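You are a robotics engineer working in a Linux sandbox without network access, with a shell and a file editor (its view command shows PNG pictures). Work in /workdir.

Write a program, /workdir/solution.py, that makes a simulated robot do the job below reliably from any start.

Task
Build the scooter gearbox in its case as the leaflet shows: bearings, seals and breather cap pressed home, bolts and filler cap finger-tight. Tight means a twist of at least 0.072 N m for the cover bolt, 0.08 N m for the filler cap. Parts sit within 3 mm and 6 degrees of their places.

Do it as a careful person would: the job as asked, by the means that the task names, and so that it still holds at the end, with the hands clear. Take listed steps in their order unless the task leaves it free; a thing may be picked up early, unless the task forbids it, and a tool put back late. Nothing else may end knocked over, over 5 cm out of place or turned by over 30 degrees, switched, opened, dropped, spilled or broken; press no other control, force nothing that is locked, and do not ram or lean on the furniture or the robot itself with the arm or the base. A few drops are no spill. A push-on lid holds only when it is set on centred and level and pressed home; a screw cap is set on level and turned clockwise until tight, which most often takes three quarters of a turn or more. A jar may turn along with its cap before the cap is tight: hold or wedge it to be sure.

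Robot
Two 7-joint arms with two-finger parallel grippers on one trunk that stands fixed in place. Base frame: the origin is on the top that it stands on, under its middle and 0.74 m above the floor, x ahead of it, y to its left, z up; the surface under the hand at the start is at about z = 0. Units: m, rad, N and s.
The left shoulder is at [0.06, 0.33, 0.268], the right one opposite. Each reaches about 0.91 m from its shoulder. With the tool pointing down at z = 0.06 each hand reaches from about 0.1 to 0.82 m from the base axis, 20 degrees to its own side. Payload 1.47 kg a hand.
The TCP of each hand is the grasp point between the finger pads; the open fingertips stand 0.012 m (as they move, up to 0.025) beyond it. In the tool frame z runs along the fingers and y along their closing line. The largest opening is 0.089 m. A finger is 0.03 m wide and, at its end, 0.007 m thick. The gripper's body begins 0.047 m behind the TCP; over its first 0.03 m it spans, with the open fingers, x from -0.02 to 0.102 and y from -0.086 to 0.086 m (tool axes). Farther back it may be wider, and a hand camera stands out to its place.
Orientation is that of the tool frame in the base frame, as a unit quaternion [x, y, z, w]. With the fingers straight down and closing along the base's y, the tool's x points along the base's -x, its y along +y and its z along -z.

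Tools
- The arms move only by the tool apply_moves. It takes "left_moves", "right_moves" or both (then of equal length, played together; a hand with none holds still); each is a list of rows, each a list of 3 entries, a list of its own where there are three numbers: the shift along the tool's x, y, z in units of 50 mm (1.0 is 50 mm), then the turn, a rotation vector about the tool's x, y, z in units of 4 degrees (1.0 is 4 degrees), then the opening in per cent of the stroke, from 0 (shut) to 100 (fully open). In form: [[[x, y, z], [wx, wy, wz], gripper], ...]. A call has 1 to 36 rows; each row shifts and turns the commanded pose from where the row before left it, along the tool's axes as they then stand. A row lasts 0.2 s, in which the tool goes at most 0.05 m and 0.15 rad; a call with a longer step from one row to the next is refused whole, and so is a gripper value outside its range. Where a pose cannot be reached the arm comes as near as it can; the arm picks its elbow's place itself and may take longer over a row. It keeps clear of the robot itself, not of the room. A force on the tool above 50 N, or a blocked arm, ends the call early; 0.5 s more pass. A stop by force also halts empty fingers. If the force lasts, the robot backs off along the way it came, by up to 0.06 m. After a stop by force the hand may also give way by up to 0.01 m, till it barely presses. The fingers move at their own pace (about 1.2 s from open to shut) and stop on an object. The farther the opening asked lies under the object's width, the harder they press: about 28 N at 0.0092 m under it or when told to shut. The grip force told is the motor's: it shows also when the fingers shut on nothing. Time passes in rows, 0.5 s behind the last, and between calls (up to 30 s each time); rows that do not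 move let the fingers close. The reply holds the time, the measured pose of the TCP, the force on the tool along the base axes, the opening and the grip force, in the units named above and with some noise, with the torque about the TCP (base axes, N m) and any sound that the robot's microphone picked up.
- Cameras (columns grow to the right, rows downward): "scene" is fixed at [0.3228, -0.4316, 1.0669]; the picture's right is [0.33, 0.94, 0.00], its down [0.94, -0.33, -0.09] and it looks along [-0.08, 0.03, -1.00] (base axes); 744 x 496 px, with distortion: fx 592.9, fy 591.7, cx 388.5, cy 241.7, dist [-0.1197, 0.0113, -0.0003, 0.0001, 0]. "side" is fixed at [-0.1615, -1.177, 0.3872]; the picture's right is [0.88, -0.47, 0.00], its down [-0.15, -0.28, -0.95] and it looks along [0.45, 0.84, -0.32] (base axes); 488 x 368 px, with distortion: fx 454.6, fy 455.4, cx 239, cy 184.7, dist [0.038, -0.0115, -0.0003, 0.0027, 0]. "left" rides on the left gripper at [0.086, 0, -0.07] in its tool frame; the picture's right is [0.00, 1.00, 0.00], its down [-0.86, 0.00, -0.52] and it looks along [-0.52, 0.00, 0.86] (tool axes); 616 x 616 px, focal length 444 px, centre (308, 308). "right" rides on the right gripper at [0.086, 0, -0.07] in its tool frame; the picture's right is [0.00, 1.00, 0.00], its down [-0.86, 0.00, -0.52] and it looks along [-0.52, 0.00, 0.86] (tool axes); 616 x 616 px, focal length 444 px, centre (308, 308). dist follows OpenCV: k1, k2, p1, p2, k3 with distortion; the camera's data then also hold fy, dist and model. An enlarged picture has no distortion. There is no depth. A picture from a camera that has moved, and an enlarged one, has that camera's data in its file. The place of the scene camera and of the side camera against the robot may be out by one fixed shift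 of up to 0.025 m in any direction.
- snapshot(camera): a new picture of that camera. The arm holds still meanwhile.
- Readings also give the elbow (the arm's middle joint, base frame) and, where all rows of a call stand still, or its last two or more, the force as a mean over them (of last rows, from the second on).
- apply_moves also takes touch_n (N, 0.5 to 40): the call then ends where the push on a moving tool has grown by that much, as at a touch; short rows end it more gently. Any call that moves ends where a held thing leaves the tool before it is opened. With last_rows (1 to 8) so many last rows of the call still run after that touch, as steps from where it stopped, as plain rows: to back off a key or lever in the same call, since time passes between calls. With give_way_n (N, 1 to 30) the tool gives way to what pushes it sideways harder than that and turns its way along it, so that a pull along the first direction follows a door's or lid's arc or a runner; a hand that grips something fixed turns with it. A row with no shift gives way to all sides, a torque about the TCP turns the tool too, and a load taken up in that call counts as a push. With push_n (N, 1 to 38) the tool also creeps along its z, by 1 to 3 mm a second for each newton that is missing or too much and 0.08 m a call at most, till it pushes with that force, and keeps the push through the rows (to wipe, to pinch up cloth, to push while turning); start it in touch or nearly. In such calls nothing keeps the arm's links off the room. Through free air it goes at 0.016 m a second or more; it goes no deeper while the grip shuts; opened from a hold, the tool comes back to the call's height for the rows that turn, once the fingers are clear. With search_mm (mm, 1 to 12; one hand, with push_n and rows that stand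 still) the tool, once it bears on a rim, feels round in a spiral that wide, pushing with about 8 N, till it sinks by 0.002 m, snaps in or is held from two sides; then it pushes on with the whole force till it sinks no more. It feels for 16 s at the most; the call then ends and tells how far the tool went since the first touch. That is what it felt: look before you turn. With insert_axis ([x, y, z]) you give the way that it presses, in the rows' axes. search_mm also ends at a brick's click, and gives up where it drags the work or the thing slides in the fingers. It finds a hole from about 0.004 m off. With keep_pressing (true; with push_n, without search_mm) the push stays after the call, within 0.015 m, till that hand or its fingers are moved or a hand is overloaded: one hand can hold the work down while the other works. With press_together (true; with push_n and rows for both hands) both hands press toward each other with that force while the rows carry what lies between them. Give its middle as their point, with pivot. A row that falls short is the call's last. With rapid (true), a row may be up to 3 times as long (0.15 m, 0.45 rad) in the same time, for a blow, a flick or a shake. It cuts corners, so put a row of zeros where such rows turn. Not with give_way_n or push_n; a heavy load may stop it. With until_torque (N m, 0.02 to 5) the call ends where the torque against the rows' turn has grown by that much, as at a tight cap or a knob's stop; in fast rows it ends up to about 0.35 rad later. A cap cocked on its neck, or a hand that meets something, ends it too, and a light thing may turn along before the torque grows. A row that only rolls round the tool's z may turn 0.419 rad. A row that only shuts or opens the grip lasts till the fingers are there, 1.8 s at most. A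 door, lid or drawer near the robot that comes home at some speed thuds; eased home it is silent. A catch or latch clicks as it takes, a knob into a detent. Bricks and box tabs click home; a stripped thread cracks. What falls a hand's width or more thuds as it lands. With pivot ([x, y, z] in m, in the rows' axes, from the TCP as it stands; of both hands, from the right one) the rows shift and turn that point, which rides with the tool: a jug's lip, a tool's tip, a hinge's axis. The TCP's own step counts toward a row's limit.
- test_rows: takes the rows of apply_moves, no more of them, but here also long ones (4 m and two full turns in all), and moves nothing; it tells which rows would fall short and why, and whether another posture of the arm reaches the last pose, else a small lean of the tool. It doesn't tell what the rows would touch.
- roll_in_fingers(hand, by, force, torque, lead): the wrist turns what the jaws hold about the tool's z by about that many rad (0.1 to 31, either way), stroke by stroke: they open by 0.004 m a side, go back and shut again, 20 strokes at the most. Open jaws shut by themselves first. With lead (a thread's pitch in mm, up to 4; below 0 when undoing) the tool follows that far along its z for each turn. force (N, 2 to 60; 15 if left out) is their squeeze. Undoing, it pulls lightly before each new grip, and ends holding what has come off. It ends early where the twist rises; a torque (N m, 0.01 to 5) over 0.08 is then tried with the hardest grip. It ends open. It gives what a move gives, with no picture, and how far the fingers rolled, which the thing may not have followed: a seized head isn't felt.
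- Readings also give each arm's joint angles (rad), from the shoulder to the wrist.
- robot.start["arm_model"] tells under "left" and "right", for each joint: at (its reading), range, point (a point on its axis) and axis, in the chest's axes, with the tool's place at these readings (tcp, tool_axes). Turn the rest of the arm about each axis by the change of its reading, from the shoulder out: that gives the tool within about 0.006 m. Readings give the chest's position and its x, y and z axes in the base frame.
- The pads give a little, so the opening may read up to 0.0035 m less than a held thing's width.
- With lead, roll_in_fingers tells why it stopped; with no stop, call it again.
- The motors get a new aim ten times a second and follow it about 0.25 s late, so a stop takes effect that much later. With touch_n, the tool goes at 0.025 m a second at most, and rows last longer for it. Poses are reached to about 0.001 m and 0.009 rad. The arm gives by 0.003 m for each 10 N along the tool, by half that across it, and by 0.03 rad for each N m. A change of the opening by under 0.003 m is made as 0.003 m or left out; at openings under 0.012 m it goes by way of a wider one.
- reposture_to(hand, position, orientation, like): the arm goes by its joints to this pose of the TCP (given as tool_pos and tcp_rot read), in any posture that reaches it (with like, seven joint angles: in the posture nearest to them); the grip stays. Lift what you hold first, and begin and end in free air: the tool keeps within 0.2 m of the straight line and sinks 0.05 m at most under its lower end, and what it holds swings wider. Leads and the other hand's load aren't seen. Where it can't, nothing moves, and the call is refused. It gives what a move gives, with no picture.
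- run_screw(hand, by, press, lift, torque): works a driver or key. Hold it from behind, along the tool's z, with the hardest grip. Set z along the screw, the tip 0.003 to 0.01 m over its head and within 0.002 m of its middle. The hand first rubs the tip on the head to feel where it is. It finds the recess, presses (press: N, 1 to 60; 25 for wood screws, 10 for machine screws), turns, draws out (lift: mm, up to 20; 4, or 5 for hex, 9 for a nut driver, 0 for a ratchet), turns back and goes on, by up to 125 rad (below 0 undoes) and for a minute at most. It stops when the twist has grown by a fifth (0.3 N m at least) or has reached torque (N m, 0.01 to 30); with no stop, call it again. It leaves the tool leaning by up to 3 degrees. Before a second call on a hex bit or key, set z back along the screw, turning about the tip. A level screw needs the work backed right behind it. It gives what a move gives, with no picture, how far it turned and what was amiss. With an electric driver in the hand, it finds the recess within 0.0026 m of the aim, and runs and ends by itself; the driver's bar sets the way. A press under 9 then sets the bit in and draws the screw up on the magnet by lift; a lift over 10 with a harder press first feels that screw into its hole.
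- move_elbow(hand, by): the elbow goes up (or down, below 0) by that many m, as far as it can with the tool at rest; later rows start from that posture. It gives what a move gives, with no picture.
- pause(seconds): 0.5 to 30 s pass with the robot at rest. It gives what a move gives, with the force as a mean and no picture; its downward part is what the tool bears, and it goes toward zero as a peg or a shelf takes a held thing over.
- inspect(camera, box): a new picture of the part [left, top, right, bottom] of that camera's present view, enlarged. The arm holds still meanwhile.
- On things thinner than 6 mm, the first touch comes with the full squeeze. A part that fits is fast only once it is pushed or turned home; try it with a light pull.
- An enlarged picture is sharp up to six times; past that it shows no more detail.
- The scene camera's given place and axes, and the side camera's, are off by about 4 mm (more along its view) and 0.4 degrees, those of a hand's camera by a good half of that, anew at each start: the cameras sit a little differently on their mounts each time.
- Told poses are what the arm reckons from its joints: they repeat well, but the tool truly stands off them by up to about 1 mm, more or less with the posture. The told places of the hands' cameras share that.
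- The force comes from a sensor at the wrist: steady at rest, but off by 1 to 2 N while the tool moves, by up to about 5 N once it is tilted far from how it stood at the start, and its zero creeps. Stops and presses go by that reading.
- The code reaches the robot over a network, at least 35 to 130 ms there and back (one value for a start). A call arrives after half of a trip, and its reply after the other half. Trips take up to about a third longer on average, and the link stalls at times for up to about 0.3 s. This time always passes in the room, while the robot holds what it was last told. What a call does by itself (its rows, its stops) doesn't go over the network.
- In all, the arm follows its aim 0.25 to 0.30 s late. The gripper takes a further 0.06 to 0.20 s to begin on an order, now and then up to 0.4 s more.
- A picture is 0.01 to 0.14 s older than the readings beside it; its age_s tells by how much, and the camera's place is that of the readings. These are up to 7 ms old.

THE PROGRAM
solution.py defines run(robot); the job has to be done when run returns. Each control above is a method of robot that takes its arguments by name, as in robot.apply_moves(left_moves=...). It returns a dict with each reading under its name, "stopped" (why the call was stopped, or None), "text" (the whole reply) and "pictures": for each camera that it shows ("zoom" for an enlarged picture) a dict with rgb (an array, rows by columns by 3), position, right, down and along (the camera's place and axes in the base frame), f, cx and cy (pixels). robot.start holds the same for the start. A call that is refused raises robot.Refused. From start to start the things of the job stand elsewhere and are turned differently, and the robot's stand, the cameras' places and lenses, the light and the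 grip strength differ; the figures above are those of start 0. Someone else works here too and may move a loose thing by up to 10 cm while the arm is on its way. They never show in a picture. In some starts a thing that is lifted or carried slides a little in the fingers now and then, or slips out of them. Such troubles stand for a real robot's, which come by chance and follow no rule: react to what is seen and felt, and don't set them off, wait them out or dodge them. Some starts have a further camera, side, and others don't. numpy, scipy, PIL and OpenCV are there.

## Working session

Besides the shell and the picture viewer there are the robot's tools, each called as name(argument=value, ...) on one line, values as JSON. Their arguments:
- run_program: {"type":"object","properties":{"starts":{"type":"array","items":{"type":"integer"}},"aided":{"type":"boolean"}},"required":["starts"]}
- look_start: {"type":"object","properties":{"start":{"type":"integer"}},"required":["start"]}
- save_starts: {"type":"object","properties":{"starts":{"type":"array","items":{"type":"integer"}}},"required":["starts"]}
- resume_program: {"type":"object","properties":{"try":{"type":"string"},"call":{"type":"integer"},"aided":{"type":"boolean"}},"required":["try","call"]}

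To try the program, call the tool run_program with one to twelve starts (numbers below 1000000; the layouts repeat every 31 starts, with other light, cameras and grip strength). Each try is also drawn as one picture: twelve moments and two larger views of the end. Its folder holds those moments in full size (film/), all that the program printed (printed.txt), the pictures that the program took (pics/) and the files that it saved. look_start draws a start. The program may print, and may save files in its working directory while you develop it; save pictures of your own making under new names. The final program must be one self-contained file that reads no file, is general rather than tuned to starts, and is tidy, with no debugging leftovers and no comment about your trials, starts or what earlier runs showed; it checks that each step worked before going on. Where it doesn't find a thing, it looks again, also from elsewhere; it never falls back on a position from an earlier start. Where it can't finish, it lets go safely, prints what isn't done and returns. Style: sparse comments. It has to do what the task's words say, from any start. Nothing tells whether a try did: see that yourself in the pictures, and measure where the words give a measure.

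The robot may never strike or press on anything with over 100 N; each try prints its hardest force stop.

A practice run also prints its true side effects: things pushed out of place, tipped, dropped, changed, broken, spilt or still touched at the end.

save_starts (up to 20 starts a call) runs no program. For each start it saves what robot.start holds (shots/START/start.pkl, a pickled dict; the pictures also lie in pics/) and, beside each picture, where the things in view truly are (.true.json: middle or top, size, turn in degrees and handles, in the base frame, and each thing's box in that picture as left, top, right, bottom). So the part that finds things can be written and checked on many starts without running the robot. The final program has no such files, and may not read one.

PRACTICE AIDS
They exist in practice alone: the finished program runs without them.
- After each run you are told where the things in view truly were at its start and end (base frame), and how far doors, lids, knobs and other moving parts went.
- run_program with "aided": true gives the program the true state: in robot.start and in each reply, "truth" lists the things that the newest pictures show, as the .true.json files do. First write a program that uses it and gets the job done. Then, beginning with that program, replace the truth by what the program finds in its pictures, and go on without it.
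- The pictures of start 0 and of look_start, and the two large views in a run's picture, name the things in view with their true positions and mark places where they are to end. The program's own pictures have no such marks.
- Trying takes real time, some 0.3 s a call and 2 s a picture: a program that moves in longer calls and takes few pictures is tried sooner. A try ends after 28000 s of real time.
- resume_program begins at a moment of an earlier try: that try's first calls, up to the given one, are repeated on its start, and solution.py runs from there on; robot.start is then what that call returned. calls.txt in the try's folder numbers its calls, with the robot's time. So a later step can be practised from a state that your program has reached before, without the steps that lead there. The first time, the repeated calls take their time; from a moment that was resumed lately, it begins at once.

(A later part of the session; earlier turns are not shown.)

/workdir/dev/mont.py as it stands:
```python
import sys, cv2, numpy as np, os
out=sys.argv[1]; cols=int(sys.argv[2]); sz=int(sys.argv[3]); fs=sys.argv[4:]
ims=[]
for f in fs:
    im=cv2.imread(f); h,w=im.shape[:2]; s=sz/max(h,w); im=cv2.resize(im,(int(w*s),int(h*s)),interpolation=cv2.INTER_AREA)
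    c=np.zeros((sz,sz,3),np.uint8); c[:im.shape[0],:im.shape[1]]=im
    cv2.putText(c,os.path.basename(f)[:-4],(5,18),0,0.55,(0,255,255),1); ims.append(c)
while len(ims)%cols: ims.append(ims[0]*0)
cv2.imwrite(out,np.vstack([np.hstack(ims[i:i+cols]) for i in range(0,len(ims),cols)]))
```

```bash
cd /workdir; cat src/c_vision.py src/d_hand.py
```

```text
# Vision

def sample(image, uv):
    uv = uv.astype(np.float32)
    return cv2.remap(image, uv[..., 0], uv[..., 1], cv2.INTER_LINEAR, borderMode=cv2.BORDER_REPLICATE)


def gradients(image, blur):
    """Slopes of each colour channel as parts of the local brightness."""
    smooth = cv2.GaussianBlur(image, (0, 0), blur)
    light = 8 * (cv2.GaussianBlur(image, (0, 0), 3).mean(2, keepdims=True) + 25)
    return cv2.Sobel(smooth, cv2.CV_32F, 1, 0) / light, cv2.Sobel(smooth, cv2.CV_32F, 0, 1) / light


class View:
    """A picture of the hand camera. The mount, shared by all views, corrects the camera's told place."""

    def __init__(self, picture, tool, mount):
        self.rgb = np.asarray(picture["rgb"], np.float32)
        axes = np.stack([picture[k] for k in ("right", "down", "along")], 1)
        self.told = pose(1000 * np.asarray(picture["position"]), Rotation.from_matrix(axes).as_rotvec())
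        self.f = picture["f"]
        self.centre = np.array([picture["cx"], picture["cy"]]) - 0.5
        self.tool = tool
        self.mount = mount
        self.slopes = gradients(self.rgb, 1.0)

    @property
    def camera(self):
        return self.told @ self.mount

    def project(self, points):
        local = carry(inverse(self.camera), points)
        return self.centre + self.f * local[..., :2] / np.maximum(local[..., 2:], 1.0)

    def shows(self, uv, margin=3):
        return (uv > margin).all(-1) & (uv < np.array(self.rgb.shape[1::-1]) - 1 - margin).all(-1)

    def grain(self, point):
        """Size of a pixel at a point."""
        return carry(inverse(self.camera), point)[2] / self.f

    def colour(self, frame, radius):
        """Median colour on a circle round the frame's origin."""
        uv = self.project(carry(frame, circle(radius, 0)[:, :3]))
        return np.median(sample(self.rgb, uv[None])[0], 0) + 2

    def match(self, edges, place, reach):
        """For each edge point in sight: its place, its normal in the picture, how far off the nearest edge is."""
        points = carry(place, edges[:, :3])
        outward = edges[:, 3:5] @ place[:3, :2].T
        uv = self.project(points)
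        sight = self.camera[:3, 3] - points
        facing = (outward * sight).sum(1) / np.linalg.norm(sight, axis=1)
        seen = self.shows(uv) & ((edges[:, 5] == 0) | (facing * edges[:, 5] > 0.08))
        points, outward, uv = points[seen], outward[seen], uv[seen]
        if not len(points):
            return points, uv, np.zeros(0), np.zeros(0)
        along = self.project(points + 0.1 * np.cross(place[:3, 2], outward)) - uv
        normal = along[:, ::-1] * (1, -1) / np.linalg.norm(along, axis=1, keepdims=True)
        window = max(1.5, reach / self.grain(points.mean(0)))
        steps = np.arange(-np.ceil(window + 1), np.ceil(window + 1) + 0.1, 0.5)
        probes = uv[:, None] + steps[:, None] * normal[:, None]
        gx, gy = (sample(slope, probes) for slope in self.slopes)
        nx, ny = normal.T[:, :, None, None]
        across = np.linalg.norm(gx * nx + gy * ny, axis=2)
        askew = np.linalg.norm(gy * nx - gx * ny, axis=2)
        before, here, after = across[:, :-2], across[:, 1:-1], across[:, 2:]
        peak = (here > before) & (here >= after) & (here > 0.012) & (here > 2 * askew[:, 1:-1])
        merit = peak * np.sqrt(here) * np.exp(-(steps[1:-1] / window) ** 2)
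        pick = np.arange(len(points)), merit.argmax(1)
        a, b, c = before[pick], here[pick], after[pick]
        offset = steps[1:-1][pick[1]] + 0.25 * (a - c) / np.minimum(a - 2 * b + c, -1e-9)
        found = merit[pick] > 0
        return points, normal, np.where(found, offset, 0), found * b / (b + 0.02)


class Plan:
    """A view redrawn on the xy plane of a frame, with the directions of its edges."""

    def __init__(self, view, frame, half, step):
        self.frame, self.step = frame, step
        self.middle = int(half / step)
        axis = np.arange(-self.middle, self.middle + 1) * step
        x, y = np.meshgrid(axis, axis)
        self.points = carry(frame, np.stack([x, y, 0 * x], -1))
        uv = view.project(self.points)
        self.valid = view.shows(uv)
        coarse = step / view.grain(frame[:3, 3])
        source = cv2.GaussianBlur(view.rgb, (0, 0), coarse / 2) if coarse > 1.3 else view.rgb
        self.rgb = sample(source, uv)
        gx, gy = gradients(self.rgb, 0.7)
        doubled = ((gx + 1j * gy) ** 2).sum(2) * self.valid
        self.directions = (doubled / (abs(doubled) + 0.025 ** 2)).astype(np.complex64)

    def response(self, edges):
        """How well the edges fit, from 0 to 1, with their origin at each cell."""
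        cells = edges[:, :2] / self.step
        half = int(abs(cells).max()) + 2
        kernel = np.zeros((2 * half + 1, 2 * half + 1), np.complex64)
        column, row = (np.round(cells).astype(int) + half).T
        np.add.at(kernel, (row, column), (edges[:, 3] + 1j * edges[:, 4]) ** 2 / len(edges))
        return sum(cv2.filter2D(part(self.directions).copy(), -1, part(kernel).copy(), borderType=cv2.BORDER_CONSTANT)
                   for part in (np.real, np.imag))

    def peaks(self, score, least, apart, count):
        tops = (score > least) & (score == ndimage.maximum_filter(score, 2 * int(apart / self.step) + 1))
        cells = np.argwhere(tops)[np.argsort(-score[tops])[:count]]
        return [(float(score[tuple(cell)]), tuple(cell)) for cell in cells]

    def frame_at(self, cell, yaw=0.0):
        return self.frame @ level((cell[1] - self.middle) * self.step, (cell[0] - self.middle) * self.step, 0, yaw)


def fit(views, edges, start, spread, reaches=(1.0, 0.5, 0.25), mount_spread=None):
    """Moves a thing's edges onto those in the views; gives its pose and the share of edges that were found.

    spread tells how far the pose may be from start: along, then about, the thing's own axes.
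    With mount_spread the camera's mount is fitted as well.
    """
    spreads = np.r_[spread, mount_spread if mount_spread is not None else []]
    mount = views[0].mount
    first_mount = mount.copy()
    change = np.zeros(len(spreads))
    place = start
    for reach in np.repeat(reaches, 3):
        rows, targets, hits = [np.diag(1 / spreads)], [-change / spreads], []
        for view in views:
            points, normal, offset, weight = view.match(edges, place, reach)
            camera = view.camera
            local = carry(inverse(camera), points)
            grain = local[:, 2] / view.f
            pull = np.c_[normal, -(normal * local[:, :2]).sum(1) / local[:, 2]]
            world = pull @ camera[:3, :3].T
            slope = np.c_[world @ start[:3, :3], np.cross(points - place[:3, 3], world) @ start[:3, :3]]
            if mount_spread is not None:
                slope = np.c_[slope, -pull, -np.cross(local, pull)]
            miss = offset * grain
            noise = np.maximum(0.06, 0.5 * grain)
            trust = np.sqrt(weight / (1 + (miss / np.maximum(0.5 * reach, 0.6 * grain)) ** 2) ** 2) / noise
            rows.append(slope * trust[:, None])
            targets.append(miss * trust)
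            hits.append((weight > 0) & (abs(miss) < np.maximum(0.15, 0.9 * grain)))
        change += np.linalg.lstsq(np.vstack(rows), np.concatenate(targets), rcond=None)[0]
        place = start @ pose(change[:3], change[3:6])
        if mount_spread is not None:
            mount[:] = first_mount @ pose(change[6:9], change[9:])
    hits = np.concatenate(hits)
    return place, float(hits.sum() / max(len(hits), 20))


# The arm

STROKE = 88.8
SHOULDER = np.array([60.0, -330.0, 268.0])
LENS = np.array([86.0, 0.0, -70.0])
LENS_AXES = np.array([[0, -0.8546, -0.5193], [1, 0, 0], [0, -0.5193, 0.8546]])
FOCAL, PIXELS = 444.0, 616


def tip_reach(opening):
    """How far the fingertips stand beyond the TCP."""
    return float(np.interp(opening, (0, 13, 27, 40, 53, 71, 89), (24.2, 24.8, 24.8, 24.0, 22.5, 18.2, 12.1)))


def bearing_of(point):
    return np.arctan2(point[1] - SHOULDER[1], point[0] - SHOULDER[0])


def wrist_angle(point, yaw):
    return wrap(bearing_of(point) + np.pi - yaw)


def plain_posture(tool):
    """Joint angles that keep the whole arm in one upright plane."""
    wrist = tool[:3, 3] - 247 * tool[:3, 2]
    out, up = distance(wrist, SHOULDER) - 76, wrist[2] - SHOULDER[2]
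    upper, fore, upper_bend, fore_bend = 297.7, 351.2, 0.1773, 0.2225
    span = np.clip(np.hypot(out, up), 60, upper + fore - 1)
    lift = np.arctan2(up, out) + np.arccos((upper ** 2 + span ** 2 - fore ** 2) / (2 * upper * span))
    shoulder = np.pi / 2 - lift - upper_bend
    elbow = np.pi - np.arccos((upper ** 2 + fore ** 2 - span ** 2) / (2 * upper * fore)) + upper_bend + fore_bend
    angles = bearing_of(wrist), shoulder, 0, elbow, 0, np.pi - elbow - shoulder, wrist_angle(wrist, yaw_of(tool))
    return [float(angle) for angle in angles]


class Hand:
    def __init__(self, robot, side):
        self.robot, self.side = robot, side
        self.reply = robot.start
        self.asked = STROKE
        self.mount = np.eye(4)

    def reading(self, name):
        return np.asarray(self.reply[f"{self.side}_{name}"], float)

    @property
    def pose(self):
        return pose(1000 * self.reading("tool_pos"), Rotation.from_quat(self.reading("tcp_rot")).as_rotvec())

    @property
    def xyz(self):
        return 1000 * self.reading("tool_pos")

    @property
    def opening(self):
        return 1000 * float(self.reading("opening"))

    @property
    def tips(self):
        """Height of the fingertips."""
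        return self.xyz[2] - tip_reach(self.opening)

    @property
    def lift_force(self):
        return float(self.reading("force")[2])

    def use(self, control, **arguments):
        """Calls a control; gives the reason if it was stopped."""
        self.reply = getattr(self.robot, control)(**arguments)
        return self.reply["stopped"]

    def play(self, steps, **options):
        """Runs rows given as (shift, turn) along the tool's axes."""
        grip = float(np.clip(100 * self.asked / STROKE, 0, 100))
        rows = [[[float(v) / 50 for v in shift], [float(v) / (4 * DEG) for v in turn], grip] for shift, turn in steps]
        for first in range(0, len(rows), 36):
            stopped = self.use("apply_moves", **{f"{self.side}_moves": rows[first:first + 36]}, **options)
            if stopped:
                return stopped
        return None

    def stay(self, rows, **options):
        return self.play([(np.zeros(3), np.zeros(3))] * rows, **options)

    def line(self, target, step=40.0, rest=0, **options):
        change = inverse(self.pose) @ target
        turn = Rotation.from_matrix(change[:3, :3]).as_rotvec()
        count = int(max(np.linalg.norm(change[:3, 3]) / step, np.linalg.norm(turn) / 0.14)) + 1
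        steps = [(Rotation.from_rotvec(-turn * i / count).apply(change[:3, 3] / count), turn / count)
                 for i in range(count)]
        return self.play(steps + [(np.zeros(3), np.zeros(3))] * rest, **options)

    def shift(self, x=0.0, y=0.0, z=0.0, **options):
        return self.line(pose((x, y, z)) @ self.pose, **options)

    def rise_to(self, height, **options):
        if self.xyz[2] < height - 1:
            return self.shift(z=height - self.xyz[2], **options)
        return None

    def grip(self, opening):
        self.asked = opening
        self.stay(2)

    def travel(self, target):
        """Goes through free air, by the joints where the robot finds a way and else in a line."""
        try:
            self.use("reposture_to", hand=self.side, position=list(target[:3, 3] / 1000),
                     orientation=list(Rotation.from_matrix(target[:3, :3]).as_quat()), like=plain_posture(target))
        except self.robot.Refused:
            self.line(target)

    def view(self, box=None):
        if box is None:
            picture = self.robot.snapshot(camera=self.side)["pictures"][self.side]
        else:
            picture = self.robot.inspect(camera=self.side, box=[int(v) for v in box])["pictures"]["zoom"]
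        return View(picture, self.pose, self.mount)

    def view_of(self, points, margin):
        """An enlarged picture that takes in the points and a margin round them."""
        local = (carry(inverse(self.pose), np.atleast_2d(points)) - LENS) @ LENS_AXES
        depth = np.maximum(local[:, 2:], 20)
        uv = PIXELS / 2 + FOCAL * local[:, :2] / depth
        low, high = (uv - FOCAL * margin / depth).min(0), (uv + FOCAL * margin / depth).max(0)
        size = int(np.clip((high - low).max(), PIXELS / 6 + 1, PIXELS))
        left, top = np.clip((low + high - size) / 2, 0, PIXELS - size).astype(int)
        return self.view((left, top, left + size, top + size))
```

View /workdir/start0/pics/000_scene.png

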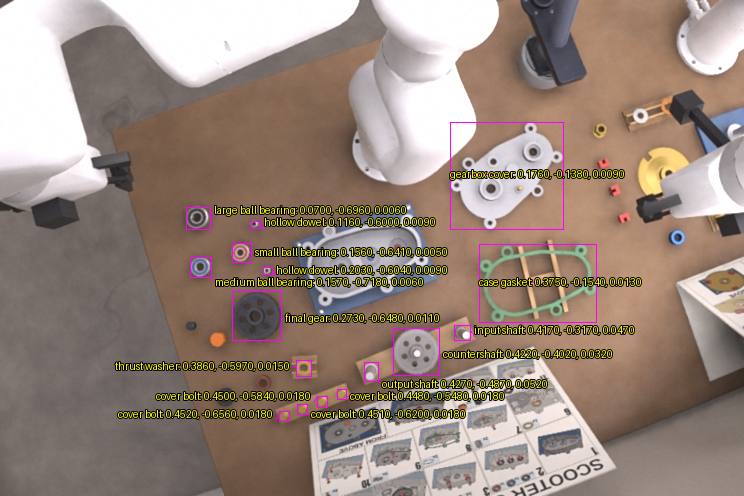

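```bash
cd /workdir; ls runs/008_start0/pics | head -50; cat runs/008_start0/pics/*6_zoom.json | head -40; cat solution.py | tail -60; python dev/mont.py /tmp/m.jpg 4 480 runs/008_start0/pics/*zoom.png
```

```text
000_left.json
000_left.png
000_right.json
000_right.png
000_scene.json
000_scene.png
000_side.json
000_side.png
006_zoom.json
006_zoom.png
007_zoom.json
007_zoom.png
010_zoom.json
010_zoom.png
011_zoom.json
011_zoom.png
015_zoom.json
015_zoom.png
016_zoom.json
016_zoom.png
019_zoom.json
019_zoom.png
020_zoom.json
020_zoom.png
024_zoom.json
024_zoom.png
025_zoom.json
025_zoom.png
026_zoom.json
026_zoom.png
029_right.json
029_right.png
033_right.json
033_right.png
036_right.json
036_right.png
040_right.json
040_right.png
{"position": [0.0862, -0.6704, 0.3496], "right": [0.0009, 1.0, -0.0015], "down": [0.9609, -0.0006, 0.2769], "along": [0.2769, -0.0017, -0.9609], "f": 700.7, "cx": 486.5, "cy": 486.5, "age_s": 0.1}{"position": [0.3507, -0.4537, 0.3496], "right": [-1.0, 0.0001, -0.001], "down": [-0.0002, 0.9607, 0.2773], "along": [0.001, 0.2773, -0.9607], "f": 700.7, "cx": 129.5, "cy": 486.5, "age_s": 0.127}{"position": [0.2041, -0.1503, 0.3496], "right": [-0.0048, -1.0, -0.0009], "down": [-0.9623, 0.0043, 0.2722], "along": [-0.2722, 0.0022, -0.9623], "f": 910.9, "cx": 632.4, "cy": 632.4, "age_s": 0.106}        return self.play(steps + [(np.zeros(3), np.zeros(3))] * rest, **options)

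    def shift(self, x=0.0, y=0.0, z=0.0, **options):
        return self.line(pose((x, y, z)) @ self.pose, **options)

    def rise_to(self, height, **options):
        if self.xyz[2] < height - 1:
            return self.shift(z=height - self.xyz[2], **options)
        return None

    def grip(self, opening):
        self.asked = opening
        self.stay(2)

    def travel(self, target):
        """Goes through free air, by the joints where the robot finds a way and else in a line."""
        try:
            self.use("reposture_to", hand=self.side, position=list(target[:3, 3] / 1000),
                     orientation=list(Rotation.from_matrix(target[:3, :3]).as_quat()), like=plain_posture(target))
        except self.robot.Refused:
            self.line(target)

    def view(self, box=None):
        if box is None:
            picture = self.robot.snapshot(camera=self.side)["pictures"][self.side]
        else:
            picture = self.robot.inspect(camera=self.side, box=[int(v) for v in box])["pictures"]["zoom"]
        return View(picture, self.pose, self.mount)

    def view_of(self, points, margin):
        """An enlarged picture that takes in the points and a margin round them."""
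        local = (carry(inverse(self.pose), np.atleast_2d(points)) - LENS) @ LENS_AXES
        depth = np.maximum(local[:, 2:], 20)
        uv = PIXELS / 2 + FOCAL * local[:, :2] / depth
        low, high = (uv - FOCAL * margin / depth).min(0), (uv + FOCAL * margin / depth).max(0)
        size = int(np.clip((high - low).max(), PIXELS / 6 + 1, PIXELS))
        left, top = np.clip((low + high - size) / 2, 0, PIXELS - size).astype(int)
        return self.view((left, top, left + size, top + size))


import time, json
def overlook(hand, x, y, yaw):
    tool = upright(0, 0, 0, yaw, -15 * DEG)
    lens = np.array([x - 35 * np.cos(yaw), y - 35 * np.sin(yaw), 350])
    hand.travel(pose(lens - carry(tool, LENS)) @ tool)
    hand.stay(1)
    print(np.round(hand.xyz), np.round(lens - carry(tool, LENS)))
    return [hand.view((left, 0, left + 390, 390)) for left in (0, 226)]

def run(robot):
    t0=time.time()
    left = Hand(robot,'left'); hand = Hand(robot,'right')
    left.rise_to(390); left.line(upright(320,170,400,-20*DEG))
    for x,y,yaw in [(120,-670,0),(390,-670,0),(350,-420,90),(390,-150,110),(170,-150,180)]:
        vs=overlook(hand,x,y,yaw*DEG)
    r=robot.inspect(camera='right',box=[0,0,300,300]); print(list(r.keys()), r['text'])
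    cx=np.mean([t['centre'][0] for t in robot.start['truth'] if t['name'] in('final gear','countershaft')])*1000-80
    for yaw in (20,110,200,290):
        hand.travel(upright(cx,-425,235,yaw*DEG)); hand.stay(1); hand.view()
    print('real',time.time()-t0, time.strftime('%X'))
```

View /tmp/m.jpg

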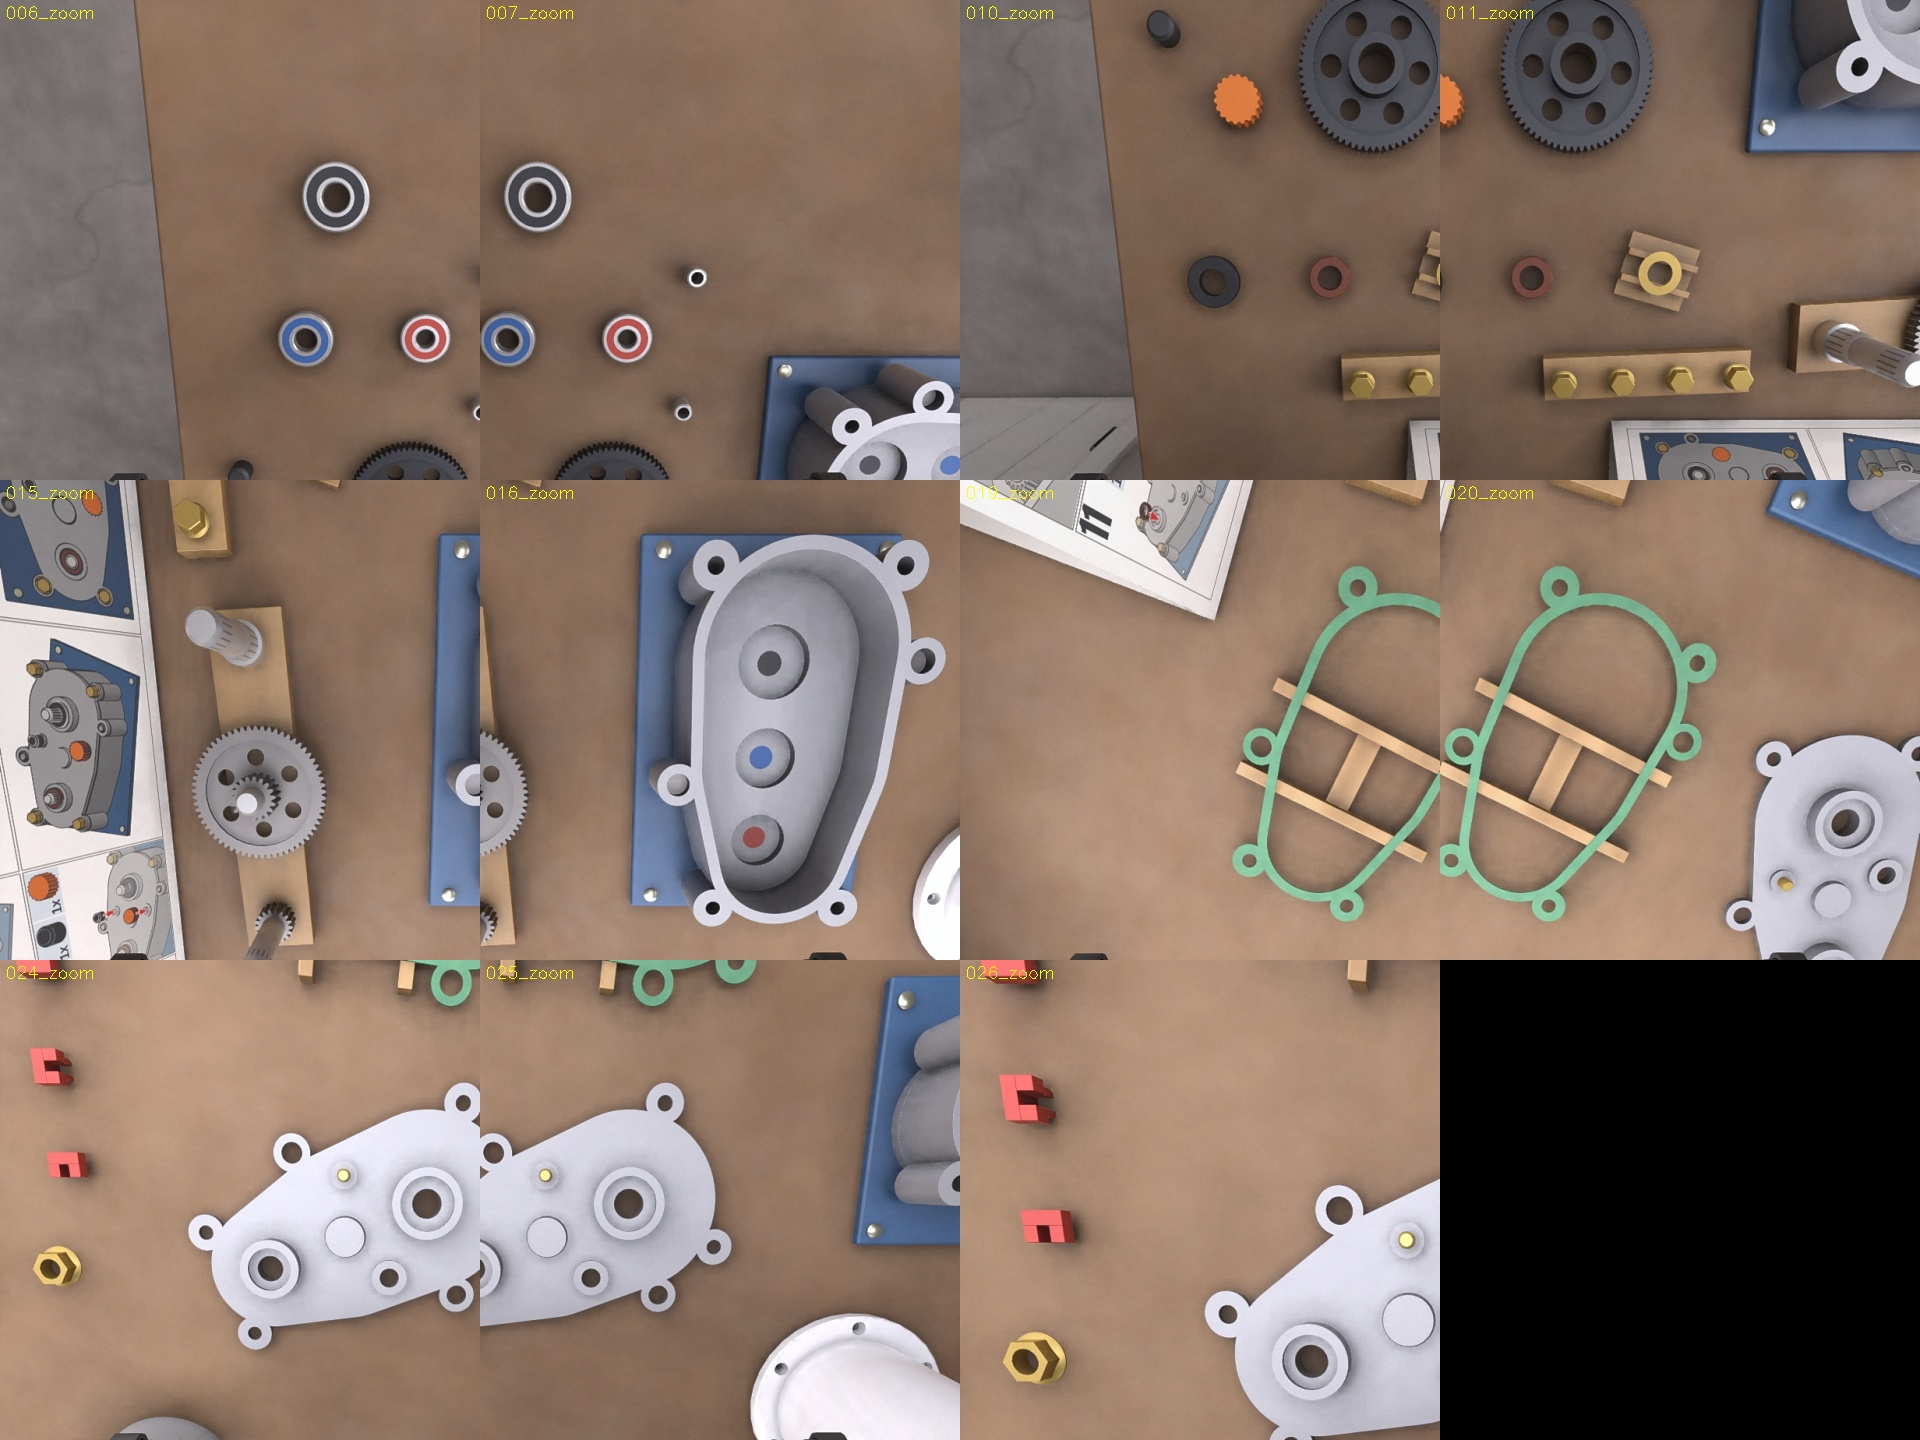

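```bash
cd /workdir; cat shots/0/pics/*scene*.true.json | head -c 2500; echo; ls shots/0/pics; for s in 5 9 12 20 21 26 119; do ls runs/008_start$s/pics/*zoom.png | head -10; done > /tmp/list; python dev/mont.py /tmp/m1.jpg 10 200 $(cat /tmp/list)
```

```text
{"time_s": 0.0, "things": [{"name": "input shaft", "centre": [0.417, -0.317, 0.047], "size": [0.021, 0.021, 0.082], "yaw": -87.0, "tilt": 0, "foot_top_z": [0.006, 0.088], "box": [454, 325, 470, 340]}, {"name": "countershaft", "centre": [0.422, -0.402, 0.032], "size": [0.077, 0.077, 0.052], "yaw": -87.0, "tilt": 0, "foot_top_z": [0.006, 0.058], "box": [393, 328, 439, 375]}, {"name": "output shaft", "centre": [0.427, -0.487, 0.052], "size": [0.024, 0.024, 0.092], "yaw": -87.0, "tilt": 0, "foot_top_z": [0.006, 0.098], "box": [364, 362, 378, 381]}, {"name": "final gear", "centre": [0.273, -0.648, 0.011], "size": [0.084, 0.084, 0.022], "yaw": -94.0, "tilt": 0, "foot_top_z": [0.0, 0.022], "box": [232, 291, 281, 340]}, {"name": "thrust washer", "centre": [0.386, -0.597, 0.015], "size": [0.026, 0.026, 0.002], "yaw": -106.0, "tilt": 0, "foot_top_z": [0.014, 0.016], "box": [296, 360, 311, 376]}, {"name": "hollow dowel", "centre": [0.116, -0.6, 0.009], "size": [0.012, 0.012, 0.018], "yaw": -68.0, "tilt": 0, "foot_top_z": [0.0, 0.018], "box": [251, 221, 260, 228]}, {"name": "hollow dowel", "centre": [0.203, -0.604, 0.009], "size": [0.012, 0.012, 0.018], "yaw": -57.0, "tilt": 0, "foot_top_z": [0.0, 0.018], "box": [263, 267, 272, 274]}, {"name": "case gasket", "centre": [0.375, -0.154, 0.013], "size": [0.199, 0.14, 0.002], "yaw": -97.0, "tilt": 0, "foot_top_z": [0.012, 0.014], "box": [479, 244, 596, 322]}, {"name": "gearbox cover", "centre": [0.176, -0.138, 0.009], "size": [0.199, 0.14, 0.018], "yaw": -68.0, "tilt": 0, "foot_top_z":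 [0.0, 0.018], "box": [450, 122, 563, 229]}, {"name": "small ball bearing", "centre": [0.156, -0.641, 0.005], "size": [0.032, 0.031, 0.01], "yaw": -98.0, "tilt": 0, "foot_top_z": [0.0, 0.01], "box": [232, 243, 251, 262]}, {"name": "medium ball bearing", "centre": [0.157, -0.718, 0.006], "size": [0.035, 0.034, 0.011], "yaw": -82.0, "tilt": 0, "foot_top_z": [0.0, 0.011], "box": [190, 257, 211, 277]}, {"name": "large ball bearing", "centre": [0.07, -0.696, 0.006], "size": [0.04, 0.039, 0.012], "yaw": -77.0, "tilt": 0, "foot_top_z": [0.0, 0.012], "box": [186, 207, 210, 229]}, {"name": "cover bolt", "centre": [0.448, -0.548, 0.018], "size": [0.017, 0.017, 0.036], "yaw": -88.0, "tilt": 0, "foot_top_z": [0.0, 0.036], "box": [337, 389, 346, 399]}, {"name": "cover bolt", "centre": [0.45, -0.584, 0.018], "size": [0.017, 0.017, 0.036], "yaw": -88.0, "tilt": 0, "foot_top_z": [0.0, 0.036], "box": [317, 396, 327, 407]}, {"name": "cover bolt", "centre": [0.
000_left.json
000_left.png
000_left.true.json
000_right.json
000_right.png
000_right.true.json
000_scene.json
000_scene.png
000_scene.true.json
000_side.json
000_side.png
000_side.true.json
```

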